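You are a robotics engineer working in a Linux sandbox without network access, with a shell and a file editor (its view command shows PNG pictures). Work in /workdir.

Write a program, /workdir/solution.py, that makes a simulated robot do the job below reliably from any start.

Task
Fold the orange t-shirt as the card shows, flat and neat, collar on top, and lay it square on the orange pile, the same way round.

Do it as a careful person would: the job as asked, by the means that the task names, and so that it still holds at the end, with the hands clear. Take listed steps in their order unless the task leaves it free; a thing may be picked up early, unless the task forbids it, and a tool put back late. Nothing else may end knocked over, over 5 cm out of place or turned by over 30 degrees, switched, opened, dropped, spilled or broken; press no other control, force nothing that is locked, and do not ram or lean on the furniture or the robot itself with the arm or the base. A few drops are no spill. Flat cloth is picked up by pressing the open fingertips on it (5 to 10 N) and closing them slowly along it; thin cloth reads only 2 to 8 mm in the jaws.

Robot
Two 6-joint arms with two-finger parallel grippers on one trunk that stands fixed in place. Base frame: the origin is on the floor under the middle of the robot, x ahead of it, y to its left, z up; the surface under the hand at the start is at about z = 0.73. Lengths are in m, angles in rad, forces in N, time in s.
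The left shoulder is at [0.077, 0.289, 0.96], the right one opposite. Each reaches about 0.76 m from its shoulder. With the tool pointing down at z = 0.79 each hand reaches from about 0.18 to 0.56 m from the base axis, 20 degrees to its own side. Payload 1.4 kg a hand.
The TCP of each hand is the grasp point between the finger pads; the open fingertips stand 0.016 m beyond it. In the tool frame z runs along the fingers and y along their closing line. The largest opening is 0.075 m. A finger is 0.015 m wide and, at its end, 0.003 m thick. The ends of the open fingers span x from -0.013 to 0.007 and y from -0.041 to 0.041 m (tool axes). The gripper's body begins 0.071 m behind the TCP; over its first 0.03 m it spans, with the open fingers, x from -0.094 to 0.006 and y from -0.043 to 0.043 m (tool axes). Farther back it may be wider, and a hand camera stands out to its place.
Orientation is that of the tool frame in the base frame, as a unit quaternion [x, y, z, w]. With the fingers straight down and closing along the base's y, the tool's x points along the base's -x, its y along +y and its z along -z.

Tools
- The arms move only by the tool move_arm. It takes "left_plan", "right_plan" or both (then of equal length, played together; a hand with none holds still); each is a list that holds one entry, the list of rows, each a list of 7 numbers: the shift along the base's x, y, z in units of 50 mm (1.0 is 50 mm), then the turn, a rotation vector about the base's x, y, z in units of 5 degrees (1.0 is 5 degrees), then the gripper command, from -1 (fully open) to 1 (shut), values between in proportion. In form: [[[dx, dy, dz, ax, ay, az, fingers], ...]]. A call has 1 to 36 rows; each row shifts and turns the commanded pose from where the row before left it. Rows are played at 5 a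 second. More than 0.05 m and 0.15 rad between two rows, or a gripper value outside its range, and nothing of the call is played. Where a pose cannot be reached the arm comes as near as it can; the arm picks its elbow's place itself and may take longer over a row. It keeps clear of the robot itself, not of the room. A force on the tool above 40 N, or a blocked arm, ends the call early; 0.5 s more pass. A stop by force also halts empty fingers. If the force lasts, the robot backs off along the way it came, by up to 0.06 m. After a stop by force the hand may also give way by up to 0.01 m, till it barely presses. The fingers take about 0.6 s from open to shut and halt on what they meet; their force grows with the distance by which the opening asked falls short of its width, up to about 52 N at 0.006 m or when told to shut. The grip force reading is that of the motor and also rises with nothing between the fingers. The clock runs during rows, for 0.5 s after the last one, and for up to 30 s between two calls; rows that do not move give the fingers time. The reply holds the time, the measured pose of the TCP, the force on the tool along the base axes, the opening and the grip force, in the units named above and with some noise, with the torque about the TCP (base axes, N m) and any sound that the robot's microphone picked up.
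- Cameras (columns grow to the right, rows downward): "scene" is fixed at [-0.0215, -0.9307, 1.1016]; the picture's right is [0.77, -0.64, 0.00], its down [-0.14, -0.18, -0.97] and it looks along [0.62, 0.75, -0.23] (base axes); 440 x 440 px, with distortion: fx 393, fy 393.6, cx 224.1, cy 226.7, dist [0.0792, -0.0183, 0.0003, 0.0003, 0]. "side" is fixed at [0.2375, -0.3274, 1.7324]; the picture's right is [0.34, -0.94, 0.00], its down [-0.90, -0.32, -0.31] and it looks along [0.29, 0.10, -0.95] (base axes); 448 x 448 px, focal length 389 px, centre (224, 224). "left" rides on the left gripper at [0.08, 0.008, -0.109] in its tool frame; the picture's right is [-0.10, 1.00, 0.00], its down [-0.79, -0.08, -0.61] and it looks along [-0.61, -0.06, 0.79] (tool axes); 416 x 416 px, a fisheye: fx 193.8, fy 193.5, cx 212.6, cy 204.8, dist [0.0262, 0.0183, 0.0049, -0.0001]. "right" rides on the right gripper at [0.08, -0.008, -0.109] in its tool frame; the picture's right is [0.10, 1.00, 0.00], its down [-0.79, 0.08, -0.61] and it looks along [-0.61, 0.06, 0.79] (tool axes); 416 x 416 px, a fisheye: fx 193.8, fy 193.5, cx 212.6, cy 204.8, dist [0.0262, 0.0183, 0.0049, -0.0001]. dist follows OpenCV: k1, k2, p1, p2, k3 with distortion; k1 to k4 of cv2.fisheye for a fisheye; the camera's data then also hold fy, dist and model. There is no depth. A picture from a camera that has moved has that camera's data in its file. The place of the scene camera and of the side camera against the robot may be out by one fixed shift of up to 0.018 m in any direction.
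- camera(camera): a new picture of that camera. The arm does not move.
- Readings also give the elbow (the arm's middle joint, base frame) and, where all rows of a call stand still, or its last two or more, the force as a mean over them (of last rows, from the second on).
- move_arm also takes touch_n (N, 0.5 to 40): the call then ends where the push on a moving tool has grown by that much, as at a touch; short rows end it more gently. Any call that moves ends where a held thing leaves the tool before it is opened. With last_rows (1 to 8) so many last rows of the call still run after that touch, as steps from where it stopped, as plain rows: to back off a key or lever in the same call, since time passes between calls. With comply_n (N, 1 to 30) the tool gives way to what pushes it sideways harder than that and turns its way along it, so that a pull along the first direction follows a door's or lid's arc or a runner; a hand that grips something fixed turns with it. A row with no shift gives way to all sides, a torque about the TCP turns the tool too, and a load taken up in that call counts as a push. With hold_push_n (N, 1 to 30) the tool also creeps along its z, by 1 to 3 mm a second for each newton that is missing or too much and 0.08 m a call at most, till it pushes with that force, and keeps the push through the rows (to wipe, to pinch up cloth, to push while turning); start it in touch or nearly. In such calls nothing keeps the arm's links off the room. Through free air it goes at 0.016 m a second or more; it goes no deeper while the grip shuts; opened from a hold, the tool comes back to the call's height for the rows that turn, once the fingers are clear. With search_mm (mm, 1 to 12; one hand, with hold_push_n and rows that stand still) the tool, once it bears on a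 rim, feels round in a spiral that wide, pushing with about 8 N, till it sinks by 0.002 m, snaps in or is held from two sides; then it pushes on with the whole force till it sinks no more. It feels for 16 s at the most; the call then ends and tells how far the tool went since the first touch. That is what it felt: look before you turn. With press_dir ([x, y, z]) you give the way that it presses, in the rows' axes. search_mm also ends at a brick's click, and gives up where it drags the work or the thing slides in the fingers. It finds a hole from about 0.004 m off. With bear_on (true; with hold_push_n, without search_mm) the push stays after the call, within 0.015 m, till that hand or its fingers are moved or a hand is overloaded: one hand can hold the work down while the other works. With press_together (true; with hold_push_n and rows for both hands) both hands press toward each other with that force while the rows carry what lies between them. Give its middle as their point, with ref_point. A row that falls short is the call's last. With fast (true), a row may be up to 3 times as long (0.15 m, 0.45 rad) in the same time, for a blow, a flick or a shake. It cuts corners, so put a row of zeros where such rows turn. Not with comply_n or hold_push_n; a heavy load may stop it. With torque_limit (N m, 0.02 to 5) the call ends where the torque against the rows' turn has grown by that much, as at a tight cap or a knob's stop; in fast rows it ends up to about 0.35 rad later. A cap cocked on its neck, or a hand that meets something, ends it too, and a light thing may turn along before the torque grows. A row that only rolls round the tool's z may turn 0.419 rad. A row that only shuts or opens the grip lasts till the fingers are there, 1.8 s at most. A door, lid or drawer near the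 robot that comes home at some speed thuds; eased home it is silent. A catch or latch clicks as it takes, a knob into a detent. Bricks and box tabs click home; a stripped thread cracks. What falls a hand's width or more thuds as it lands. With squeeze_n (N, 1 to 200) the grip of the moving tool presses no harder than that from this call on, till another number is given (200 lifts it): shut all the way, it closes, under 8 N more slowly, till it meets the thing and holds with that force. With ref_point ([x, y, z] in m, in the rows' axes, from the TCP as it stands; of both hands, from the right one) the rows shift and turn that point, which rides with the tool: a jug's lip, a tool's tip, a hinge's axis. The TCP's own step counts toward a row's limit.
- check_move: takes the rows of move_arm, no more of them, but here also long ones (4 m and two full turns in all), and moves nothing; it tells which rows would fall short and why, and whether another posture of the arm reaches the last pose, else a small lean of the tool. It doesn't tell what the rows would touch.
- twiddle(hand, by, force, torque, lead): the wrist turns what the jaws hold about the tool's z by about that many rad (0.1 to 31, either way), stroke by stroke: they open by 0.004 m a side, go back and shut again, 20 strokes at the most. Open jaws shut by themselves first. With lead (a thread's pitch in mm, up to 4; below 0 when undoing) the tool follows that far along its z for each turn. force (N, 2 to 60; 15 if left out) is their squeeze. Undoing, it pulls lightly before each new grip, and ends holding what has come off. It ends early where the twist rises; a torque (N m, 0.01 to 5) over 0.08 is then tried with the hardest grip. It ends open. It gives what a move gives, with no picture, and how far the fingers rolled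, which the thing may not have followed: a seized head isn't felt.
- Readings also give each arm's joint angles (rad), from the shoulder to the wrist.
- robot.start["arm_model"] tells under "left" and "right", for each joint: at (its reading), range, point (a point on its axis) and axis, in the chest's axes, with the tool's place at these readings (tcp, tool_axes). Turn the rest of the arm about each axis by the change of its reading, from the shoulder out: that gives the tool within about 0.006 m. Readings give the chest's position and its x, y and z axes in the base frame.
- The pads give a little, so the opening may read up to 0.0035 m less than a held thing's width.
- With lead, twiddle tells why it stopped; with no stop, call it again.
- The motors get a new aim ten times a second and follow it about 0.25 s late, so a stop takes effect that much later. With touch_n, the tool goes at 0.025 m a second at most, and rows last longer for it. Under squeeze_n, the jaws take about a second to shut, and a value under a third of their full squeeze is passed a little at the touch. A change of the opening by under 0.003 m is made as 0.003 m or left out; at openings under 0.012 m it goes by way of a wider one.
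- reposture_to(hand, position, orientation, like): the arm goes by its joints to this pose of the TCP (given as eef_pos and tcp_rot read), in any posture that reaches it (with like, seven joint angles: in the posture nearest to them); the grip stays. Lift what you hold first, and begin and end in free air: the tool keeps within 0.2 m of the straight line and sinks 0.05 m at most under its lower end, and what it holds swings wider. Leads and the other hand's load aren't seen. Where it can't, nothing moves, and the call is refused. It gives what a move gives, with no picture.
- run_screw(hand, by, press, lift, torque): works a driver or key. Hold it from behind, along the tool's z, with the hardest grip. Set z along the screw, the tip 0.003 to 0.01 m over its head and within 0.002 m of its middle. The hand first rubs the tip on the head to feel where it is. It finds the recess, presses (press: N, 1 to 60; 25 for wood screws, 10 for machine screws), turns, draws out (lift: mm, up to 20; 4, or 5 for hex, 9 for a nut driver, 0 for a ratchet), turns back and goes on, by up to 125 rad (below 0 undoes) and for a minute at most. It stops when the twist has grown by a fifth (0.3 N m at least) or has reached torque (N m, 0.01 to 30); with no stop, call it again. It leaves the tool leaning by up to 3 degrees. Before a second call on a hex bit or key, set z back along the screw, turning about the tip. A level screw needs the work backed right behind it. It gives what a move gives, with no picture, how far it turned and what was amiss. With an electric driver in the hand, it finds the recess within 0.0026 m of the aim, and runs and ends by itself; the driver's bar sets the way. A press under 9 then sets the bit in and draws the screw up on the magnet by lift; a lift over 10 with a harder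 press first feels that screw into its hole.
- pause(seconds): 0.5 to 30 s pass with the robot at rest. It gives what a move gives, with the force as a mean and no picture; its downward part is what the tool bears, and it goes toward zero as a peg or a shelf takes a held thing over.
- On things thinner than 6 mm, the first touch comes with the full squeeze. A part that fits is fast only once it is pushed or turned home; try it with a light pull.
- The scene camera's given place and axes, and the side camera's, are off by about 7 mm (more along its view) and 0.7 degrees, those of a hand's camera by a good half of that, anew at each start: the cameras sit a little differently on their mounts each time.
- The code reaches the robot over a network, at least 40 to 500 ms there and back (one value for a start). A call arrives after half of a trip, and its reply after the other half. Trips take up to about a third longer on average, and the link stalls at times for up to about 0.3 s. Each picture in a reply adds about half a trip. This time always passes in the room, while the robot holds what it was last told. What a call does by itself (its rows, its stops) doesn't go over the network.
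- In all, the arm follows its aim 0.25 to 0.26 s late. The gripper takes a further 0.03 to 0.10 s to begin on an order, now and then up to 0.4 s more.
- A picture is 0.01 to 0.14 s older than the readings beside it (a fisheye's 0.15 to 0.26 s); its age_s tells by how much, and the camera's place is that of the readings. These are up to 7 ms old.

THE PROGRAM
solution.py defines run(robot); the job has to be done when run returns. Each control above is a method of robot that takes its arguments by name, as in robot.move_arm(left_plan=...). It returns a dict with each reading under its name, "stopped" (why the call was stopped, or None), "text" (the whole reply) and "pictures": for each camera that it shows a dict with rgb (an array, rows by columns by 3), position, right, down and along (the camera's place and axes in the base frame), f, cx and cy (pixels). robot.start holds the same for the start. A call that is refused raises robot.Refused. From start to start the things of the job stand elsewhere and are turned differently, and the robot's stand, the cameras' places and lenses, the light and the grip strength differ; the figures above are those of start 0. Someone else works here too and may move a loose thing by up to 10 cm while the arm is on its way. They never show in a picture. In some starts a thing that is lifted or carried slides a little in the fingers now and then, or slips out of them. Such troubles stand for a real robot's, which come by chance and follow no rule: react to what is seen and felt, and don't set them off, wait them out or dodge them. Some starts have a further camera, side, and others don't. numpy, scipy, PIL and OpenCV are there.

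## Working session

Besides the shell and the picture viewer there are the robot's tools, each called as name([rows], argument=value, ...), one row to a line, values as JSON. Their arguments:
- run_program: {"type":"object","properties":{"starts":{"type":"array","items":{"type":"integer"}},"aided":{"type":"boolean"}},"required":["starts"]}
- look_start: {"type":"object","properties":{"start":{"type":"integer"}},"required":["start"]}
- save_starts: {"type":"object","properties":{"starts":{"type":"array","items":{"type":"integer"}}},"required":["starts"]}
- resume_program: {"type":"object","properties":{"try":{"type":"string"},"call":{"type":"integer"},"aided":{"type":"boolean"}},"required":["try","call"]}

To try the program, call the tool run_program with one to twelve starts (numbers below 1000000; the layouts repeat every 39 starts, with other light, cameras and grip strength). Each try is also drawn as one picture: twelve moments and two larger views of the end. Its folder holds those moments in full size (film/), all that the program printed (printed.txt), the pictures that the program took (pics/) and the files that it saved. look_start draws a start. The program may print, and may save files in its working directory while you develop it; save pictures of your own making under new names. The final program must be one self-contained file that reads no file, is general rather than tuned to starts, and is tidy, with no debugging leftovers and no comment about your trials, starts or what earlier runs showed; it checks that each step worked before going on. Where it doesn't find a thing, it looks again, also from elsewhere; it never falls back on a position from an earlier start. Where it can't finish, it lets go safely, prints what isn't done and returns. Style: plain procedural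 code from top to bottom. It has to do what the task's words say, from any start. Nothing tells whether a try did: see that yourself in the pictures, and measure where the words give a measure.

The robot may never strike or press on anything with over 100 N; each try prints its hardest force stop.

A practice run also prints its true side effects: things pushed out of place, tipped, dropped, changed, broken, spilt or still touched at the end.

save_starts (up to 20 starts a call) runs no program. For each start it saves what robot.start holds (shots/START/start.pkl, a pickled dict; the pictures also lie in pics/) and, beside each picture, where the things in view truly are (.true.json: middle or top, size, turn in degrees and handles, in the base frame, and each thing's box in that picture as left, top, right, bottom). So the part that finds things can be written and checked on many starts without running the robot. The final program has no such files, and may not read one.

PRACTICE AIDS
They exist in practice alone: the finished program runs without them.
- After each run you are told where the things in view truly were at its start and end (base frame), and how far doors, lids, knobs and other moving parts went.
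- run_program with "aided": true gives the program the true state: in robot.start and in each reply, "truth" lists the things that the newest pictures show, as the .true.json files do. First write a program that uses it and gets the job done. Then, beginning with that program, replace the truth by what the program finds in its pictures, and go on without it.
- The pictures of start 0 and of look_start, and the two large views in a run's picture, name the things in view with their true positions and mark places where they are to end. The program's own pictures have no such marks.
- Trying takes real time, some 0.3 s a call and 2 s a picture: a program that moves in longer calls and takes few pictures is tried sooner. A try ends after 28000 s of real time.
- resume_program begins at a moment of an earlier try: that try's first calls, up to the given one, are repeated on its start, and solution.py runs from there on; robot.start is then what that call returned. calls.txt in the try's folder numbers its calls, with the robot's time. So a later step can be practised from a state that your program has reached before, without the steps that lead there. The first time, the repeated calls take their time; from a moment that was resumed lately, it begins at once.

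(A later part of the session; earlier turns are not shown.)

run_program(starts=[165,168,170,164,171,175,156,166,159,167,157,172], aided=true)

```text
start 165: the program ran to its end; ended at 406 s after 213 calls; force stops 0; side effects: none; picture: runs/024_start165/film.png
truly, at the start (base frame, m): orange t-shirt middle [0.434, 0.0, 0.732], its own corners (two of the hem, then the upper outer ends) [[0.174, 0.182, 0.732], [0.174, -0.182, 0.733], [0.561, -0.275, 0.733], [0.561, 0.274, 0.733]], the middle of its top edge [0.658, 0.0, 0.732], 100% lying open; folded orange t-shirt middle [0.391, -0.419, 0.761], turned -77.0 degrees; folded orange t-shirt middle [0.391, -0.409, 0.74], turned -80.0 degrees; small brown beer bottle middle [0.38, 0.553, 0.8], turned -10.0 degrees; small green beer bottle middle [0.467, 0.553, 0.8], turned 60.0 degrees
truly, at the end (base frame, m): orange t-shirt middle [0.378, -0.425, 0.781], its own corners (two of the hem, then the upper outer ends) [[0.461, -0.344, 0.782], [0.474, -0.429, 0.78], [0.392, -0.36, 0.785], [0.42, -0.457, 0.781]], the middle of its top edge [0.497, -0.385, 0.775], 28% lying open; folded orange t-shirt middle [0.394, -0.419, 0.761], turned -77.0 degrees; folded orange t-shirt middle [0.393, -0.409, 0.74], turned -80.0 degrees; folding card middle [0.728, -0.427, 0.863], turned -90.0 degrees; small brown beer bottle middle [0.38, 0.553, 0.8], turned -10.0 degrees; small green beer bottle middle [0.467, 0.553, 0.8], turned 60.0 degrees
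Not done: the shirt is on the pile, but not square with it.

start 168: the program ran to its end; ended at 373 s after 188 calls; force stops 0; side effects: none; picture: runs/024_start168/film.png
truly, at the start (base frame, m): orange t-shirt middle [0.434, 0.0, 0.732], its own corners (two of the hem, then the upper outer ends) [[0.174, 0.182, 0.732], [0.174, -0.182, 0.733], [0.561, -0.275, 0.733], [0.561, 0.274, 0.733]], the middle of its top edge [0.658, 0.0, 0.732], 100% lying open; folded orange t-shirt middle [0.317, -0.372, 0.761], turned -89.0 degrees; folded orange t-shirt middle [0.314, -0.369, 0.74], turned -91.0 degrees
truly, at the end (base frame, m): orange t-shirt middle [0.312, -0.373, 0.782], its own corners (two of the hem, then the upper outer ends) [[0.411, -0.341, 0.784], [0.409, -0.411, 0.778], [0.345, -0.316, 0.788], [0.352, -0.423, 0.781]], the middle of its top edge [0.441, -0.363, 0.767], 27% lying open; folded orange t-shirt middle [0.317, -0.372, 0.761], turned -89.0 degrees; folded orange t-shirt middle [0.314, -0.369, 0.74], turned -91.0 degrees; small brown beer bottle middle [0.38, 0.553, 0.8], turned -10.0 degrees; small green beer bottle middle [0.467, 0.553, 0.8], turned 60.0 degrees; folding card middle [0.721, -0.423, 0.863], turned -93.0 degrees

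start 170: the program ran to its end; ended at 403 s after 204 calls; force stops 0; side effects: none; picture: runs/024_start170/film.png
truly, at the start (base frame, m): orange t-shirt middle [0.434, 0.0, 0.732], its own corners (two of the hem, then the upper outer ends) [[0.174, 0.182, 0.732], [0.174, -0.182, 0.733], [0.561, -0.275, 0.733], [0.561, 0.274, 0.733]], the middle of its top edge [0.658, 0.0, 0.732], 100% lying open; folded orange t-shirt middle [0.33, -0.386, 0.761], turned -75.0 degrees; folded orange t-shirt middle [0.329, -0.377, 0.74], turned -77.0 degrees
truly, at the end (base frame, m): orange t-shirt middle [0.291, -0.377, 0.783], its own corners (two of the hem, then the upper outer ends) [[0.38, -0.333, 0.775], [0.228, -0.251, 0.742], [0.313, -0.393, 0.793], [0.308, -0.381, 0.772]], the middle of its top edge [0.43, -0.349, 0.773], 29% lying open; folded orange t-shirt middle [0.33, -0.386, 0.761], turned -75.0 degrees; folded orange t-shirt middle [0.329, -0.377, 0.74], turned -77.0 degrees; small brown beer bottle middle [0.38, 0.553, 0.8], turned -10.0 degrees; small green beer bottle middle [0.467, 0.553, 0.8], turned 60.0 degrees; folding card middle [0.717, -0.421, 0.863], turned -90.0 degrees
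Not done: the shirt is on the pile, but not square with it.

start 164: the program ran to its end; ended at 332 s after 203 calls; force stops 0; side effects: none; picture: runs/024_start164/film.png
truly, at the start (base frame, m): orange t-shirt middle [0.484, 0.05, 0.732], its own corners (two of the hem, then the upper outer ends) [[0.224, 0.232, 0.732], [0.224, -0.132, 0.733], [0.611, -0.225, 0.733], [0.611, 0.324, 0.733]], the middle of its top edge [0.708, 0.05, 0.732], 100% lying open; folded orange t-shirt middle [0.394, -0.347, 0.761], turned -75.0 degrees; folded orange t-shirt middle [0.393, -0.338, 0.74], turned -78.0 degrees; small brown beer bottle middle [0.43, 0.603, 0.8], turned -10.0 degrees
truly, at the end (base frame, m): orange t-shirt middle [0.391, -0.348, 0.783], its own corners (two of the hem, then the upper outer ends) [[0.46, -0.282, 0.782], [0.477, -0.35, 0.781], [0.409, -0.287, 0.789], [0.437, -0.384, 0.782]], the middle of its top edge [0.515, -0.313, 0.77], 27% lying open; folded orange t-shirt middle [0.396, -0.347, 0.761], turned -75.0 degrees; folded orange t-shirt middle [0.394, -0.338, 0.74], turned -78.0 degrees; folding card middle [0.784, -0.38, 0.863], turned -90.0 degrees

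start 171: the program ran to its end; ended at 415 s after 204 calls; force stops 0; side effects: none; picture: runs/024_start171/film.png
truly, at the start (base frame, m): orange t-shirt middle [0.434, 0.0, 0.732], its own corners (two of the hem, then the upper outer ends) [[0.174, 0.182, 0.732], [0.174, -0.182, 0.733], [0.561, -0.275, 0.733], [0.561, 0.274, 0.733]], the middle of its top edge [0.658, 0.0, 0.732], 100% lying open; folded orange t-shirt middle [0.317, -0.371, 0.761], turned -85.0 degrees; folded orange t-shirt middle [0.317, -0.365, 0.74], turned -88.0 degrees; small brown beer bottle middle [0.38, 0.553, 0.8], turned -10.0 degrees; small green beer bottle middle [0.467, 0.553, 0.8], turned 60.0 degrees
truly, at the end (base frame, m): orange t-shirt middle [0.29, -0.354, 0.784], its own corners (two of the hem, then the upper outer ends) [[0.378, -0.314, 0.78], [0.265, -0.27, 0.75], [0.336, -0.314, 0.786], [0.326, -0.369, 0.772]], the middle of its top edge [0.433, -0.345, 0.773], 29% lying open; folded orange t-shirt middle [0.317, -0.371, 0.761], turned -85.0 degrees; folded orange t-shirt middle [0.317, -0.365, 0.74], turned -88.0 degrees; small green beer bottle middle [0.467, 0.553, 0.8], turned 60.0 degrees

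start 175: the program ran to its end; ended at 308 s after 190 calls; force stops 0; side effects: none; picture: runs/024_start175/film.png
truly, at the start (base frame, m): orange t-shirt middle [0.434, 0.0, 0.732], its own corners (two of the hem, then the upper outer ends) [[0.174, 0.182, 0.732], [0.174, -0.182, 0.733], [0.561, -0.275, 0.733], [0.561, 0.274, 0.733]], the middle of its top edge [0.658, 0.0, 0.732], 100% lying open; folded orange t-shirt middle [0.347, -0.402, 0.761], turned -91.0 degrees; folded orange t-shirt middle [0.345, -0.399, 0.74], turned -93.0 degrees; small brown beer bottle middle [0.38, 0.553, 0.8], turned -10.0 degrees; small green beer bottle middle [0.467, 0.553, 0.8], turned 60.0 degrees
truly, at the end (base frame, m): orange t-shirt middle [0.373, -0.391, 0.781], its own corners (two of the hem, then the upper outer ends) [[0.449, -0.381, 0.78], [0.266, -0.346, 0.773], [0.454, -0.36, 0.788], [0.384, -0.421, 0.772]], the middle of its top edge [0.468, -0.413, 0.733], 27% lying open; folded orange t-shirt middle [0.348, -0.402, 0.761], turned -91.0 degrees; folded orange t-shirt middle [0.345, -0.399, 0.74], turned -93.0 degrees; small brown beer bottle middle [0.38, 0.553, 0.8], turned -10.0 degrees; small green beer bottle middle [0.467, 0.553, 0.8], turned 60.0 degrees; folding card middle [0.726, -0.424, 0.863], turned -90.0 degrees
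Not done: the shirt is on the pile, but not square with it.

start 156: the program ran to its end; ended at 397 s after 212 calls; force stops 0; side effects: none; picture: runs/024_start156/film.png
truly, at the start (base frame, m): orange t-shirt middle [0.484, -0.05, 0.732], its own corners (two of the hem, then the upper outer ends) [[0.224, 0.132, 0.732], [0.224, -0.232, 0.733], [0.611, -0.325, 0.733], [0.611, 0.224, 0.733]], the middle of its top edge [0.708, -0.05, 0.732], 100% lying open; folded orange t-shirt middle [0.345, -0.417, 0.761], turned -88.0 degrees; folded orange t-shirt middle [0.342, -0.413, 0.74], turned -91.0 degrees; small brown beer bottle middle [0.43, 0.503, 0.8], turned -10.0 degrees
truly, at the end (base frame, m): orange t-shirt middle [0.308, -0.401, 0.783], its own corners (two of the hem, then the upper outer ends) [[0.417, -0.364, 0.775], [0.277, -0.259, 0.741], [0.318, -0.409, 0.785], [0.336, -0.378, 0.772]], the middle of its top edge [0.454, -0.404, 0.773], 29% lying open; folded orange t-shirt middle [0.345, -0.417, 0.761], turned -88.0 degrees; folded orange t-shirt middle [0.342, -0.413, 0.74], turned -91.0 degrees; small brown beer bottle middle [0.43, 0.503, 0.8], turned -10.0 degrees; small green beer bottle middle [0.517, 0.503, 0.8], turned 60.0 degrees; small brown beer bottle middle [0.43, 0.589, 0.8], turned -50.0 degrees; caddy floor middle [0.31, 0.585, 0.759], turned -90.0 degrees
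Not done: the shirt is on the pile, but not square with it.

start 166: the program ran to its end; ended at 362 s after 196 calls; force stops 0; side effects: none; picture: runs/024_start166/film.png
truly, at the start (base frame, m): orange t-shirt middle [0.484, -0.1, 0.732], its own corners (two of the hem, then the upper outer ends) [[0.224, 0.082, 0.732], [0.224, -0.282, 0.733], [0.611, -0.375, 0.733], [0.611, 0.174, 0.733]], the middle of its top edge [0.708, -0.1, 0.732], 100% lying open; folded orange t-shirt middle [0.381, -0.475, 0.761], turned -82.0 degrees; folded orange t-shirt middle [0.381, -0.466, 0.74], turned -85.0 degrees; folding card middle [0.76, -0.518, 0.863], turned -91.0 degrees
truly, at the end (base frame, m): orange t-shirt middle [0.432, -0.44, 0.781], its own corners (two of the hem, then the upper outer ends) [[0.499, -0.385, 0.764], [0.257, -0.37, 0.741], [0.466, -0.434, 0.782], [0.392, -0.392, 0.772]], the middle of its top edge [0.52, -0.455, 0.732], 23% lying open; folded orange t-shirt middle [0.381, -0.475, 0.761], turned -82.0 degrees; folded orange t-shirt middle [0.381, -0.466, 0.74], turned -85.0 degrees; small brown beer bottle middle [0.43, 0.453, 0.8], turned -10.0 degrees; small green beer bottle middle [0.517, 0.453, 0.8], turned 60.0 degrees; small brown beer bottle middle [0.43, 0.539, 0.8], turned -50.0 degrees; caddy floor middle [0.31, 0.535, 0.759], turned -90.0 degrees; folding card middle [0.76, -0.518, 0.863], turned -91.0 degrees; small green beer bottle middle [0.517, 0.539, 0.8], turned 20.0 degrees
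Not done: the shirt is on the pile, but not square with it.

start 159: the program ran to its end; ended at 360 s after 197 calls; force stops 0; side effects: none; picture: runs/024_start159/film.png
truly, at the start (base frame, m): orange t-shirt middle [0.484, 0.1, 0.732], its own corners (two of the hem, then the upper outer ends) [[0.224, 0.282, 0.732], [0.224, -0.082, 0.733], [0.611, -0.175, 0.733], [0.611, 0.374, 0.733]], the middle of its top edge [0.708, 0.1, 0.732], 100% lying open; folded orange t-shirt middle [0.372, -0.257, 0.761], turned -95.0 degrees; folded orange t-shirt middle [0.369, -0.258, 0.74], turned -98.0 degrees; small brown beer bottle middle [0.43, 0.653, 0.8], turned -10.0 degrees; small green beer bottle middle [0.517, 0.653, 0.8], turned 60.0 degrees
truly, at the end (base frame, m): orange t-shirt middle [0.371, -0.254, 0.782], its own corners (two of the hem, then the upper outer ends) [[0.488, -0.23, 0.782], [0.475, -0.285, 0.779], [0.408, -0.197, 0.785], [0.394, -0.313, 0.781]], the middle of its top edge [0.487, -0.247, 0.784], 27% lying open; folded orange t-shirt middle [0.373, -0.257, 0.761], turned -96.0 degrees; folded orange t-shirt middle [0.371, -0.259, 0.74], turned -98.0 degrees; folding card middle [0.757, -0.318, 0.863], turned -89.0 degrees

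start 167: the program ran to its end; ended at 347 s after 189 calls; force stops 0; side effects: none; picture: runs/024_start167/film.png
truly, at the start (base frame, m): orange t-shirt middle [0.484, 0.1, 0.732], its own corners (two of the hem, then the upper outer ends) [[0.224, 0.282, 0.732], [0.224, -0.082, 0.733], [0.611, -0.175, 0.733], [0.611, 0.374, 0.733]], the middle of its top edge [0.708, 0.1, 0.732], 100% lying open; folded orange t-shirt middle [0.449, -0.318, 0.761], turned -78.0 degrees; folded orange t-shirt middle [0.448, -0.309, 0.74], turned -81.0 degrees
truly, at the end (base frame, m): orange t-shirt middle [0.441, -0.32, 0.782], its own corners (two of the hem, then the upper outer ends) [[0.541, -0.254, 0.781], [0.537, -0.32, 0.781], [0.454, -0.257, 0.785], [0.484, -0.366, 0.784]], the middle of its top edge [0.563, -0.296, 0.772], 27% lying open; folded orange t-shirt middle [0.449, -0.318, 0.761], turned -78.0 degrees; folded orange t-shirt middle [0.448, -0.309, 0.74], turned -81.0 degrees; folding card middle [0.765, -0.323, 0.863], turned -89.0 degrees
Not done: the shirt is on the pile, but not square with it.

start 157: the program ran to its end; ended at 338 s after 206 calls; force stops 0; side effects: none; picture: runs/024_start157/film.png
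truly, at the start (base frame, m): orange t-shirt middle [0.434, -0.05, 0.732], its own corners (two of the hem, then the upper outer ends) [[0.174, 0.132, 0.732], [0.174, -0.232, 0.733], [0.561, -0.325, 0.733], [0.561, 0.224, 0.733]], the middle of its top edge [0.658, -0.05, 0.732], 100% lying open; folded orange t-shirt middle [0.351, -0.454, 0.761], turned -69.0 degrees; folded orange t-shirt middle [0.349, -0.448, 0.74], turned -71.0 degrees
truly, at the end (base frame, m): orange t-shirt middle [0.339, -0.456, 0.783], its own corners (two of the hem, then the upper outer ends) [[0.411, -0.381, 0.782], [0.42, -0.47, 0.784], [0.355, -0.388, 0.793], [0.393, -0.472, 0.782]], the middle of its top edge [0.46, -0.41, 0.773], 28% lying open; folded orange t-shirt middle [0.35, -0.454, 0.761], turned -68.0 degrees; folded orange t-shirt middle [0.348, -0.448, 0.74], turned -71.0 degrees; small brown beer bottle middle [0.38, 0.503, 0.8], turned -10.0 degrees; small green beer bottle middle [0.467, 0.503, 0.8], turned 60.0 degrees; folding card middle [0.703, -0.483, 0.863], turned -91.0 degrees; small brown beer bottle middle [0.38, 0.589, 0.8], turned -50.0 degrees; small green beer bottle middle [0.467, 0.589, 0.8], turned 20.0 degrees

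start 172: the program ran to its end; ended at 334 s after 190 calls; force stops 0; side effects: none; picture: runs/024_start172/film.png
truly, at the start (base frame, m): orange t-shirt middle [0.484, -0.05, 0.732], its own corners (two of the hem, then the upper outer ends) [[0.224, 0.132, 0.732], [0.224, -0.232, 0.733], [0.611, -0.325, 0.733], [0.611, 0.224, 0.733]], the middle of its top edge [0.708, -0.05, 0.732], 100% lying open; folded orange t-shirt middle [0.37, -0.428, 0.761], turned -91.0 degrees; folded orange t-shirt middle [0.367, -0.426, 0.74], turned -93.0 degrees; small brown beer bottle middle [0.43, 0.503, 0.8], turned -10.0 degrees; small green beer bottle middle [0.517, 0.503, 0.8], turned 60.0 degrees
truly, at the end (base frame, m): orange t-shirt middle [0.374, -0.428, 0.782], its own corners (two of the hem, then the upper outer ends) [[0.466, -0.408, 0.782], [0.458, -0.477, 0.776], [0.41, -0.377, 0.789], [0.403, -0.476, 0.781]], the middle of its top edge [0.498, -0.431, 0.762], 28% lying open; folded orange t-shirt middle [0.373, -0.428, 0.761], turned -91.0 degrees; folded orange t-shirt middle [0.37, -0.426, 0.74], turned -94.0 degrees; small brown beer bottle middle [0.43, 0.503, 0.8], turned -10.0 degrees; small green beer bottle middle [0.517, 0.503, 0.8], turned 60.0 degrees; small brown beer bottle middle [0.43, 0.589, 0.8], turned -50.0 degrees; folding card middle [0.773, -0.466, 0.863], turned -87.0 degrees; caddy floor middle [0.31, 0.585, 0.759], turned -90.0 degrees
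```

```bash
cd /workdir; cat src/a_core.py
```

```text
"""Fold the orange t-shirt as the card shows and lay it on the orange pile."""
import re
from types import SimpleNamespace

import cv2
import numpy as np
from scipy.optimize import least_squares
from scipy.spatial.transform import Rotation as Rot

HANDS = ('left', 'right')
SIDE = {'left': 1, 'right': -1}
UP = np.array([0.0, 0.0, 1.0])
TABLE = 0.73
CLOTH = 0.003

# The arm: link lengths, and the wrist's centre and the fingertips in the tool frame.
SHOULDER_OUT, UPPER_ARM, FOREARM, WRIST_LINK, ELBOW_OFFSET = 0.02, 0.264, 0.2524, 0.074, 0.24
WRIST = np.array([-0.044, 0.0, -0.1666])
TIP = np.array([0.003, 0.0, 0.016])
OPEN_TIPS = np.array([[0.006, -0.0393, 0.016], [0.006, 0.0393, 0.016]])
BODY = np.array([[x, y, -0.075] for x in (-0.094, 0.006) for y in (-0.043, 0.043)])
PLATE = 0.165, 0.89
WIDEST = 0.075
STIFFNESS = np.array([80, 80, 80, 20, 10, 10])
FRICTION = np.radians([0.3, 1.05, 0.85, 0.75, 0.5, 0.65])

# Half of the flat shirt's outline: along it from the middle of the hem, and across it.
HALF = [(0, 0.182), (0.296, 0.182), (0.282, 0.221), (0.383, 0.285), (0.451, 0.169),
        (0.489, 0.07), (0.5, 0.059), (0.489, 0.037)]
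NECK, MIDDLE = 0.484, (0.25, 0)
OUTLINE = np.array(HALF + [(NECK, 0)] + [(x, -y) for x, y in HALF[::-1]])

# The outlines on the way to the card's size (LENGTH is from the fold to the neck), and the pile's.
HALF_WIDTH, LENGTH = 0.1015, 0.239
ONE_SIDE_IN = np.vstack([[(0, HALF_WIDTH + 0.002), (0.474, HALF_WIDTH + 0.002)], OUTLINE[5:]])
STRIP = np.vstack([[(0, HALF_WIDTH), (0.474, HALF_WIDTH)], OUTLINE[5:12], [(0.474, -HALF_WIDTH), (0, -HALF_WIDTH)]])
SQUARE = np.array([(-1, 1), (1, 1), (1, -1), (-1, -1)])
PACKET, PILE = SQUARE * [0.123, 0.1035], SQUARE * [0.1145, 0.102]
PACKET_RIM, PILE_RIM, PILE_TOP = TABLE + 0.011, TABLE + 0.03, TABLE + 0.041

# What the jaws read at the least on cloth, and on both halves of the packet.
HELD, BOTH_HALVES = 0.0012, 0.0035

# The turn-over: the cloth that the jaws gather, where along the pile the hands begin, where that cloth should end,
# and the hands' height at the end.
PLEAT, LAY_START, LAY_END, LAY_HEIGHT = 0.064, -0.152, 0.13, PILE_TOP + 0.023
GAIN_SHIFT, GAIN_SKEW, RELAY = 1.0, 0.0, 0.004

# The postures from which the flat shirt is seen: place of the left hand, yaw, tilt and the tilt's bearing.
POSTURES = ((0.31, 0.12, 0.84, 0, 0, 0), (0.43, 0.16, 0.86, 45, 12, -20), (0.56, 0.17, 1.05, 0, 50, -10),
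            (0.58, 0.13, 0.86, -15, 35, -15), (0.46, 0.24, 0.88, -45, 0, 0), (0.31, 0.17, 0.87, -95, 0, 0),
            (0.42, 0.19, 0.97, -90, 15, -90))

# An arm's error: six joint offsets, four joints' sag per N m, a shift, and its camera's mount.
ERROR_MEAN = np.r_[0, -0.032, 0.04, 0, 0, 0, 0.0012, -0.0036, 0.0128, 0.018, 0, 0, 0.0025, 0, 0, 0, 0, -0.002, 0]
ERROR_SPREAD = np.r_[0.015, 0.025, 0.025, 0.06, 0.03, 0.04, 0.002, 0.002, 0.005, 0.008, 0.004, 0.008, 0.005,
                     [0.004] * 3, [0.006] * 3]

S = SimpleNamespace()


class Failed(Exception):
    """A step did not work and cannot be made good."""


    """A step has to begin anew, with a fresh look."""


# ---------------------------------------------------------------- the arms

def unit(v):
    return np.asarray(v, float) / max(np.linalg.norm(v), 1e-9)


def turn(rotvec):
    return Rot.from_rotvec(rotvec).as_matrix()


def rotvec(matrix):
    return Rot.from_matrix(matrix).as_rotvec()


def tool(yaw=0.0, tilt=0.0, toward=0.0):
    """Fingers down and closing along y, turned by yaw, then tilted to point toward a bearing (degrees)."""
    a = np.radians(toward)
    lean = turn(np.radians(tilt) * np.array([np.sin(a), -np.cos(a), 0]))
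    return lean @ turn(np.radians(yaw) * UP) @ np.diag([-1.0, 1.0, -1.0])


def bearing(hand, point):
    """The direction from the arm's base to a point, in degrees."""
    d = np.asarray(point)[:2] - S.base[hand][:2]
    return np.degrees(np.arctan2(d[1], d[0]))


def chain(hand, p, R):
    """The joints' places and axes at a TCP pose, and the room left to the arm's limits (m)."""
    wrist = p + R @ WRIST
    out = unit((wrist - S.base[hand]) * [1, 1, 0])
    pitch = np.cross(UP, out)
    link = unit(R[:, 2] - (R[:, 2] @ pitch) * pitch)
    shoulder = S.base[hand] + SHOULDER_OUT * out
    fourth = wrist - WRIST_LINK * link
    d = fourth - shoulder
    span = np.linalg.norm(d)
    cosine = (UPPER_ARM ** 2 + span ** 2 - FOREARM ** 2) / (2 * UPPER_ARM * span)
    rise = np.arctan2(d[2], d @ out) + np.arccos(np.clip(cosine, -1, 1))
    elbow = shoulder + UPPER_ARM * (np.cos(rise) * out + np.sin(rise) * UP)
    fore = unit(fourth - elbow)
    bend = np.arctan2(np.cross(fore, link) @ pitch, fore @ link) - ELBOW_OFFSET
    across = np.cross(pitch, link)
    roll = np.arccos(np.clip(R[:, 0] @ across, -1, 1))
    room = min(UPPER_ARM + FOREARM - span, 0.15 * (1.536 - abs(bend)), 0.15 * (2.059 - roll))
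    points = np.array([S.base[hand], shoulder, elbow, fourth, wrist, wrist])
    return points, np.array([UP, pitch, pitch, pitch, across, R[:, 2]]), room


def joint_basis(hand, p, R):
    """How each joint's offset and sag shifts and turns the tool at this pose (6 x 10)."""
    points, axes, _ = chain(hand, p, R)
    twists = np.hstack([np.cross(axes, p - points), axes])
    centres = np.array([(points[1] + points[2]) / 2, (points[2] + points[3]) / 2, points[4],
                        p + R @ [-0.04, 0, -0.08]])
    weights = -9.81 * np.outer([1.3, 1.0, 0.85, 0.7], UP)
    loads = [np.cross(centres[j - 1:] - points[j], weights[j - 1:]).sum(0) @ axes[j] for j in range(1, 5)]
    return np.vstack([twists, twists[1:5] * np.array(loads)[:, None]]).T


def error_basis(hand, p, R):
    """The same, with shifts counted from the middle of the work, and a free shift (6 x 13)."""
    return np.hstack([joint_basis(hand, p, R) - S.middle[hand], np.eye(6, 3)])


def true_pose(hand, p, R):
    """Where the fingertips really are when the TCP reads p, R."""
    e = error_basis(hand, p, R) @ S.error[hand][:13]
    R = turn(e[3:]) @ R
    return p + e[:3] + R @ TIP, R


def read_pose(hand, tip, R):
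    """What the TCP has to read for the fingertips to be at tip, R."""
    p, Q = np.asarray(tip, float) - R @ TIP, R
    for _ in range(2):
        e = error_basis(hand, p, Q) @ S.error[hand][:13]
        p, Q = np.asarray(tip) - R @ TIP - e[:3], turn(-e[3:]) @ R
    return p, Q


def room(hand, tip, R):
    """What a pose leaves to the arm's limits and, for the hand's body, wrist and camera, to the table and the robot."""
    parts = tip + (np.vstack([BODY, WRIST, S.mount[hand][0]]) - TIP) @ R.T
    clear = np.minimum(parts[:, 2] - TABLE, np.maximum(parts[:, 0] - PLATE[0], parts[:, 2] - PLATE[1]))
    return min(chain(hand, *read_pose(hand, tip, R))[2], (clear - [0, 0, 0, 0, 0.04, 0.02]).min())


def reachable(hand, tip, R, axes=None):
    """The orientation nearest to R in which the fingertips reach a place with room to spare."""
    axes = [[np.cos(a), np.sin(a), 0] for a in np.radians(np.arange(0, 360, 30))] if axes is None else axes
    best = room(hand, tip, R), R
    for angle in np.radians(np.arange(3, 76, 3)):
        if best[0] < 0.018:
            options = [turn(angle * np.asarray(axis)) @ R for axis in axes]
            best = max([best] + [(room(hand, tip, Q), Q) for Q in options], key=lambda option: option[0])
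    return best[1]


def reading(hand):
    return np.array(S.now[hand + '_eef_pos']), Rot.from_quat(S.now[hand + '_tcp_rot']).as_matrix()


def where(hand):
    return true_pose(hand, *reading(hand))


def width(hand):
    return S.now[hand + '_grip_width']


def begin(robot):
    S.robot, S.now, S.expected = robot, robot.start, None
    S.base, S.middle, S.mount, S.error, S.aim, S.opening, S.goal = ({} for _ in range(7))
    for hand in HANDS:
        model, picture = robot.start['arm_model'][hand], robot.start['pictures'][hand]
        S.base[hand] = np.array([*model['point'][0][:2], model['point'][1][2]]) + robot.start['chest position']
        S.middle[hand] = joint_basis(hand, np.array([0.35, 0.15 * SIDE[hand], 0.85]), tool())
        S.middle[hand][3:] = 0
        p, R = reading(hand)
        S.mount[hand] = R.T @ (picture['position'] - p), R.T @ camera_axes(picture)
        S.error[hand] = ERROR_MEAN * 0
        S.aim[hand] = p, R
        S.opening[hand] = WIDEST
        S.goal[hand] = (*where(hand), WIDEST, 0.0)


def rows_between(old, new, fast):
    """Equal rows that take each hand from its old (TCP place, orientation) to its new one, with an opening."""
    shifts = {hand: np.r_[(p - old[hand][0]) / 0.05, np.degrees(rotvec(R @ old[hand][1].T)) / 5]
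              for hand, (p, R, _) in new.items()}
    size = max(max(np.linalg.norm(d[:3]) / 0.99, np.linalg.norm(d[3:]) / 1.7) for d in shifts.values())
    parts = 1 + int(size / (3 if fast else 1))
    return [{hand: [*map(float, d / parts), float(np.clip(1 - 2 * new[hand][2] / WIDEST, -1, 1))]
             for hand, d in shifts.items()}] * parts


def play(steps, fast=False):
    """Play each hand's list of (TCP place, orientation, opening). One stop, or a few short rows, are passed over."""
    todo, trouble = [dict(zip(steps, poses)) for poses in zip(*steps.values())], 0
    while todo:
        rows, owners = [], []
        for index, (old, new) in enumerate(zip([S.aim] + todo, todo)):
            rows += rows_between(old, new, fast)
            owners += [index] * (len(rows) - len(owners))
        rows = rows[:36] if len(rows) <= 36 else rows[:owners.index(owners[36])]
        S.now = S.robot.move_arm(fast=fast, **{hand + '_plan': [[row[hand] for row in rows]] for hand in steps})
        cut = re.search(r'(?:stopped in|as the arm can:) row (\d+)', S.now['text'])
        rows = rows[:max(int(cut.group(1)), 1)] if cut else rows
        for hand in steps:
            for row in np.array([row[hand] for row in rows]):
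                S.aim[hand] = S.aim[hand][0] + 0.05 * row[:3], turn(np.radians(5 * row[3:6])) @ S.aim[hand][1]
            if S.now['stopped'] or hand + ' hand out of reach' in S.now['text']:
                S.aim[hand] = reading(hand)
            S.opening[hand] = todo[owners[len(rows) - 1]][hand][2]
        if cut and 'left the tool' not in S.now['text']:
            trouble += 4 if S.now['stopped'] else 1
        if trouble > 7:
            raise Failed(S.now['stopped'] or 'a place was out of reach')
        todo = todo[owners[len(rows) - 1] + 1:]


def swing(hand, tip, old, new):
    """The turn from one orientation to another: the long way round where the short one meets the wrist's stop."""
    short = rotvec(new @ old.T)
    ways = [short, short - 2 * np.pi * unit(short)][:1 + (np.linalg.norm(short) > 2.1)]
    return max(ways, key=lambda way: room(hand, tip, turn(way / 2) @ old))


def jacobian(hand, p, R):
    points, axes, _ = chain(hand, p, R)
    return np.hstack([np.cross(axes, p - points), axes]).T


def joint_change(hand, old, new):
    """The change of the joint angles between two TCP poses that lie close together."""
    twist = np.r_[new[0] - old[0], rotvec(new[1] @ old[1].T)]
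    return np.linalg.lstsq(jacobian(hand, *old), twist, rcond=1e-3)[0]


def give(hand, p, R, push):
    """How far the joints give way when the fingertips push down with a force."""
    points, axes, _ = chain(hand, p, R)
    return -push * np.cross(axes, p + R @ TIP - points)[:, 2] / STIFFNESS


def move(paths, speed=0.22, rest=0):
    """Lead the fingertips through waypoints (place, orientation, opening, push); None keeps the last one's."""
    at, last, lead, bounds, steps = {}, {}, {}, {}, {}
    for hand in paths:
        at[hand], last[hand], steps[hand] = (*where(hand), S.opening[hand], S.goal[hand][3]), reading(hand), []
        lead[hand] = joint_change(hand, last[hand], S.aim[hand]) - give(hand, *last[hand], S.goal[hand][3])
        bounds[hand] = np.clip(lead[hand], -1.6 * FRICTION, -FRICTION), np.clip(lead[hand], FRICTION, 1.6 * FRICTION)
    for waypoints in zip(*paths.values()):
        for hand, given in zip(paths, waypoints):
            tip, R, opening, push = (old if new is None else np.asarray(new, float)
                                     for old, new in zip(S.goal[hand], (*given, None, None, None)))
            S.goal[hand] = tip, reachable(hand, tip, R), opening, push
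        spin = {hand: swing(hand, S.goal[hand][0], at[hand][1], S.goal[hand][1]) for hand in paths}
        count = int(np.ceil(max(max(np.linalg.norm(S.goal[hand][0] - at[hand][0]) / (0.2 * speed),
                                    np.linalg.norm(spin[hand]) / max(0.13, 0.4 * speed),
                                    abs(S.goal[hand][3] - at[hand][3]) / 4.1, 1) for hand in paths)))
        for hand in paths:
            (p0, R0, w0, f0), (p1, _, w1, f1) = at[hand], S.goal[hand]
            for t in np.arange(1, count + 1) / count:
                p, R = read_pose(hand, p0 + t * (p1 - p0), turn(t * spin[hand]) @ R0)
                lead[hand] = np.clip(lead[hand] + 2 * joint_change(hand, last[hand], (p, R)), *bounds[hand])
                ahead = jacobian(hand, p, R) @ (lead[hand] + give(hand, p, R, f0 + t * (f1 - f0)))
                steps[hand].append((p + ahead[:3], turn(ahead[3:]) @ R, float(w0 + t * (w1 - w0))))
                last[hand] = p, R
            at[hand] = S.goal[hand]
    for hand in paths:
        steps[hand] += steps[hand][-1:] * rest
    play(steps, speed > 0.25)


def settle(hands, tolerance=0.003, tries=2):
    """Work off what the soft joints leave between the fingertips and their goals."""
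    for _ in range(tries):
        off = [hand for hand in hands if np.linalg.norm(where(hand)[0] - S.goal[hand][0]) > tolerance]
        if off:
            move({hand: [S.goal[hand]] for hand in off}, rest=1)


# ---------------------------------------------------------------- the cameras

def camera_axes(picture):
    return np.array([picture['right'], picture['down'], picture['along']]).T


def lens_angle(picture, t):
    k = picture['dist']
    return 1 + t ** 2 * (k[0] + t ** 2 * (k[1] + t ** 2 * (k[2] + t ** 2 * k[3])))


def rays(picture, pixels):
    """Directions in the camera's frame through the pixels of a hand's fisheye."""
    d = (np.asarray(pixels, float) - [picture['cx'], picture['cy']]) / [picture['f'], picture['fy']]
    r = np.maximum(np.linalg.norm(d, axis=-1), 1e-9)
    t = r.copy()
    for _ in range(15):
        t = r / lens_angle(picture, t)
    return np.concatenate([d * (np.sin(t) / r)[..., None], np.cos(t)[..., None]], -1)


def pixels(picture, d):
    """Pixels of directions in the camera's frame."""
    r = np.maximum(np.hypot(d[..., 0], d[..., 1]), 1e-9)
    t = np.minimum(np.arctan2(r, d[..., 2]), 1.7)
    scale = (t * lens_angle(picture, t) / r)[..., None]
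    return d[..., :2] * scale * [picture['f'], picture['fy']] + [picture['cx'], picture['cy']]


def orange(rgb):
    """How orange each pixel is: 0 for the table, 1 for cloth."""
    r, g, b = np.moveaxis(rgb.astype(np.float32), -1, 0)
    return np.clip(np.minimum.reduce([((r - b) / (r + 8) - 0.25) / 0.5, (r - 35) / 30, (r / (g + 1) - 1.0) / 0.3]), 0, 1)


def make_view(hand, picture):
    """A hand's picture with its cloth, what the robot hides of the table, and the cloth's rim."""
    rgb = picture['rgb']
    cloth = orange(rgb)
    rows, columns = np.indices(cloth.shape)
    hidden = ((rgb.max(-1) < 75) & (cloth < 0.3)).astype(np.uint8)
    hidden = cv2.dilate(cv2.morphologyEx(hidden, cv2.MORPH_OPEN, np.ones((2, 2))), np.ones((7, 7))) > 0
    hidden |= np.hypot(columns - picture['cx'], rows - picture['cy']) > 1.11 * picture['f']
    hidden[:3] = hidden[-3:] = hidden[:, :3] = hidden[:, -3:] = True
    fine = (cv2.resize(cloth, None, fx=4, fy=4, interpolation=cv2.INTER_LINEAR) > 0.5).astype(np.uint8)
    contours = cv2.findContours(fine, cv2.RETR_EXTERNAL, cv2.CHAIN_APPROX_NONE)[0]
    rim = np.vstack([np.zeros((0, 2))] + [(c[::8, 0] + 0.5) / 4 for c in contours if cv2.contourArea(c) > 16 * 60])
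    rim = rim[~hidden[rim[:, 1].astype(int), rim[:, 0].astype(int)]]
    R = camera_axes(picture) @ S.mount[hand][1].T
    R = Rot.from_matrix(R).as_matrix()
    p = picture['position'] - R @ S.mount[hand][0]
    return SimpleNamespace(hand=hand, picture=picture, cloth=cloth, hidden=hidden, rim=rays(picture, rim),
                           p=p, R=R, basis=error_basis(hand, p, R))


def take(*hands):
    return [make_view(hand, S.robot.camera(camera=hand)['pictures'][hand]) for hand in hands]


def mount(hand, error):
    return S.mount[hand][0] + error[13:16], turn(error[16:19]) @ S.mount[hand][1]


def eye(view, error=None):
    """The true place and axes of the camera that took a view."""
    error = S.error[view.hand] if error is None else error
    e = view.basis @ error[:13]
    R = turn(e[3:]) @ view.R
    place, axes = mount(view.hand, error)
    return view.p + e[:3] + R @ place, R @ axes


def on_plane(place, directions, z):
    """Where rays meet a level plane, and how many radians of the view a metre there fills."""
    down = np.maximum(-directions[:, 2], 0.05)
    distance = (place[2] - z) / down
    return place[:2] + directions[:, :2] * distance[:, None], np.minimum(1, 1.5 * down) / distance


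def rim_points(view, z=TABLE + CLOTH):
    place, axes = eye(view)
    return on_plane(place, view.rim @ axes.T, z)


def sample(view, image, points):
    """An image of the view looked up at points of the room (rows x columns x 3)."""
    place, axes = eye(view)
    uv = pixels(view.picture, (points - place) @ axes).astype(np.float32) - 0.5
    return cv2.remap(image, uv[..., 0], uv[..., 1], cv2.INTER_LINEAR, borderMode=cv2.BORDER_REPLICATE)


def plan_view(views, xy, z=TABLE + CLOTH):
    """For a grid of points on a level plane: how orange the views show them, and whether any shows them."""
    points = np.concatenate([xy, np.full(xy.shape[:2] + (1,), z)], -1)
    total, weight = np.zeros(xy.shape[:2]), np.zeros(xy.shape[:2])
    for view in views:
        d = points - eye(view)[0]
        w = (1 - sample(view, view.hidden.astype(np.float32), points)) * (d[..., 2] / (d ** 2).sum(-1)) ** 4
        total += w * sample(view, view.cloth, points)
        weight += w
    return total / np.maximum(weight, 1e-9), weight > 1e-3


def grid(x0, x1, y0, y1, step):
    return np.stack(np.meshgrid(np.arange(x0, x1, step), np.arange(y0, y1, step), indexing='ij'), -1)


# ---------------------------------------------------------------- the flat shirt, and the arms' errors

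def spin2(angle):
    return np.array([[np.cos(angle), -np.sin(angle)], [np.sin(angle), np.cos(angle)]])


def placed(frame, local):
    """Points of a frame (x, y, angle) on the table, in the base frame."""
    return np.asarray(local, float) @ spin2(frame[2]).T + frame[:2]


def local_to(frame, points):
    return (np.asarray(points, float) - frame[:2]) @ spin2(frame[2])


def outline_distance(outline, points):
    """Signed distance of points from an outline; below 0 inside."""
    edges = np.roll(outline, -1, 0) - outline
    dx, dy = points[:, :1] - outline[:, 0], points[:, 1:] - outline[:, 1]
    t = np.clip((dx * edges[:, 0] + dy * edges[:, 1]) / (edges ** 2).sum(1), 0, 1)
    distance = np.sqrt(((dx - t * edges[:, 0]) ** 2 + (dy - t * edges[:, 1]) ** 2).min(1))
    crossed = ((dy < 0) != (dy < edges[:, 1])) & ((dx * edges[:, 1] - dy * edges[:, 0]) * edges[:, 1] < 0)
    return np.where(crossed.sum(1) % 2, -distance, distance)


def spot(views, outline, angles, z=TABLE + CLOTH, allowed=None):
    """The frame in which an outline best covers the orange in the views, and how well it does."""
    step, middle = 0.01, (outline.min(0) + outline.max(0)) / 2
    xy, patch = grid(-0.3, 1.2, -1.1, 1.0, step), grid(-0.4, 0.4001, -0.4, 0.4001, step)
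    cloth, seen = plan_view(views, xy, z)
    evidence = np.where(seen, 2 * cloth - 1, 0).astype(np.float32)
    centres = xy[40:-40, 40:-40]
    best = (-np.inf, None)
    for angle in angles:
        d = outline_distance(outline, patch.reshape(-1, 2) @ spin2(angle) + middle).reshape(patch.shape[:2])
        template = np.where(d < 0, 1, np.where(d < 0.04, -1, 0)).astype(np.float32)
        score = cv2.matchTemplate(evidence, template, cv2.TM_CCORR) / np.abs(template).sum()
        if allowed:
            score[~allowed(centres)] = -1
        i, j = np.unravel_index(score.argmax(), score.shape)
        if score[i, j] > best[0]:
            best = score[i, j], np.r_[centres[i, j] - spin2(angle) @ middle, angle]
    return best[1], best[0]


def rim_of(views, z):
    """The cloth's rim on a level plane as the views show it from fairly near."""
    points, fill = map(np.concatenate, zip(*[rim_points(view, z) for view in views]))
    return points[fill > 1.5]


def refine(points, outline, frame):
    """The frame in which an outline fits the rim points near it best."""
    for gate in (0.03, 0.015):
        near = points[np.abs(outline_distance(outline, local_to(frame, points))) < gate]
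        if len(near) > 20:
            frame = least_squares(lambda f: outline_distance(outline, local_to(f, near)), frame,
                                  loss='cauchy', f_scale=gate / 5, x_scale=[1, 1, 4]).x
    return frame


def edge(points, a, b, gate=0.03):
    """The two ends of the straight edge that the rim shows near the line from a to b."""
    a, b = np.asarray(a, float), np.asarray(b, float)
    along = unit(b - a)
    across = np.array([-along[1], along[0]])
    t, d = (points - a) @ along / np.linalg.norm(b - a), (points - a) @ across
    near = (t > 0) & (t < 1) & (np.abs(d) < gate)
    if near.sum() < 8:
        return np.array([a, b])
    t, d = t[near], d[near]
    ends = least_squares(lambda e: np.r_[e[0] + t * (e[1] - e[0]) - d, 0.2 * (e[1] - e[0])], [np.median(d)] * 2,
                         loss='cauchy', f_scale=0.003).x
    return np.array([a + ends[0] * across, b + ends[1] * across])


def find_fingertips(view):
    """The pixels of the two open fingertips in a view."""
    place, axes = S.mount[view.hand]
    found = []
    for u, v in np.round(pixels(view.picture, (OPEN_TIPS - place) @ axes)).astype(int):
        window = cv2.resize(view.picture['rgb'][v - 20:v + 20, u - 20:u + 20], None, fx=4, fy=4,
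                            interpolation=cv2.INTER_CUBIC).max(-1).astype(float)
        dark = window < 0.5 * (np.percentile(window, 3) + np.percentile(window, 40))
        labels = cv2.connectedComponents(dark.astype(np.uint8))[1]
        rows, columns = np.nonzero(labels == np.bincount(np.r_[0, labels[-1][labels[-1] > 0]]).argmax())
        found.append(np.array([columns[rows <= rows.min() + 3].mean() + 0.5, rows.min()]) / 4 + [u - 20, v - 20])
    return np.array(found)


def calibrate(views, frame):
    """Fit both arms' errors and the shirt's frame so that the views agree; return these and each view's miss."""
    tips = {hand: np.median([find_fingertips(v) for v in views if v.hand == hand], 0) for hand in HANDS}
    lens = {v.hand: v.picture for v in views}
    size = len(ERROR_MEAN)

    def errors(x):
        return dict(zip(HANDS, ERROR_MEAN + x[3:].reshape(2, size) * ERROR_SPREAD))

    def misses(x, rims):
        error, out = errors(x), []
        for view, rim in zip(views, rims):
            place, axes = eye(view, error[view.hand])
            points, fill = on_plane(place, rim @ axes.T, TABLE + CLOTH)
            out.append(np.array([outline_distance(OUTLINE, local_to(frame + 0.02 * x[:3], points)), np.minimum(0.3 * fill, 1.5)]))
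        return out

    def residuals(x, rims, weights, scale):
        miss = np.hstack(misses(x, rims))[0] * weights
        out = [np.sign(miss) * np.sqrt(np.log1p((miss / scale) ** 2)) * scale / max(scale, 0.004), x[3:]]
        for hand, error in errors(x).items():
            place, axes = mount(hand, error)
            out.append((pixels(lens[hand], (OPEN_TIPS - place) @ axes) - tips[hand]).ravel() / 0.5)
        return np.concatenate(out)

    x = np.zeros(3 + 2 * size)
    everything = [view.rim for view in views]
    for gate, scale, stride in ((0.09, 0.025, 6), (0.08, 0.015, 5), (0.04, 0.008, 4), (0.02, 0.004, 3), (0.012, 0.002, 2)):
        rims = [rim[(np.abs(miss) < gate) & (weight > 0.35)][::stride]
                for rim, (miss, weight) in zip(everything, misses(x, everything))]
        x = least_squares(residuals, x, args=(rims, np.hstack(misses(x, rims))[1], scale), max_nfev=10).x
    left = [np.abs(miss * weight)[np.abs(miss) < 0.04] for miss, weight in misses(x, everything)]
    return frame + 0.02 * x[:3], errors(x), np.array([np.median(m) if len(m) > 20 else np.nan for m in left])
```

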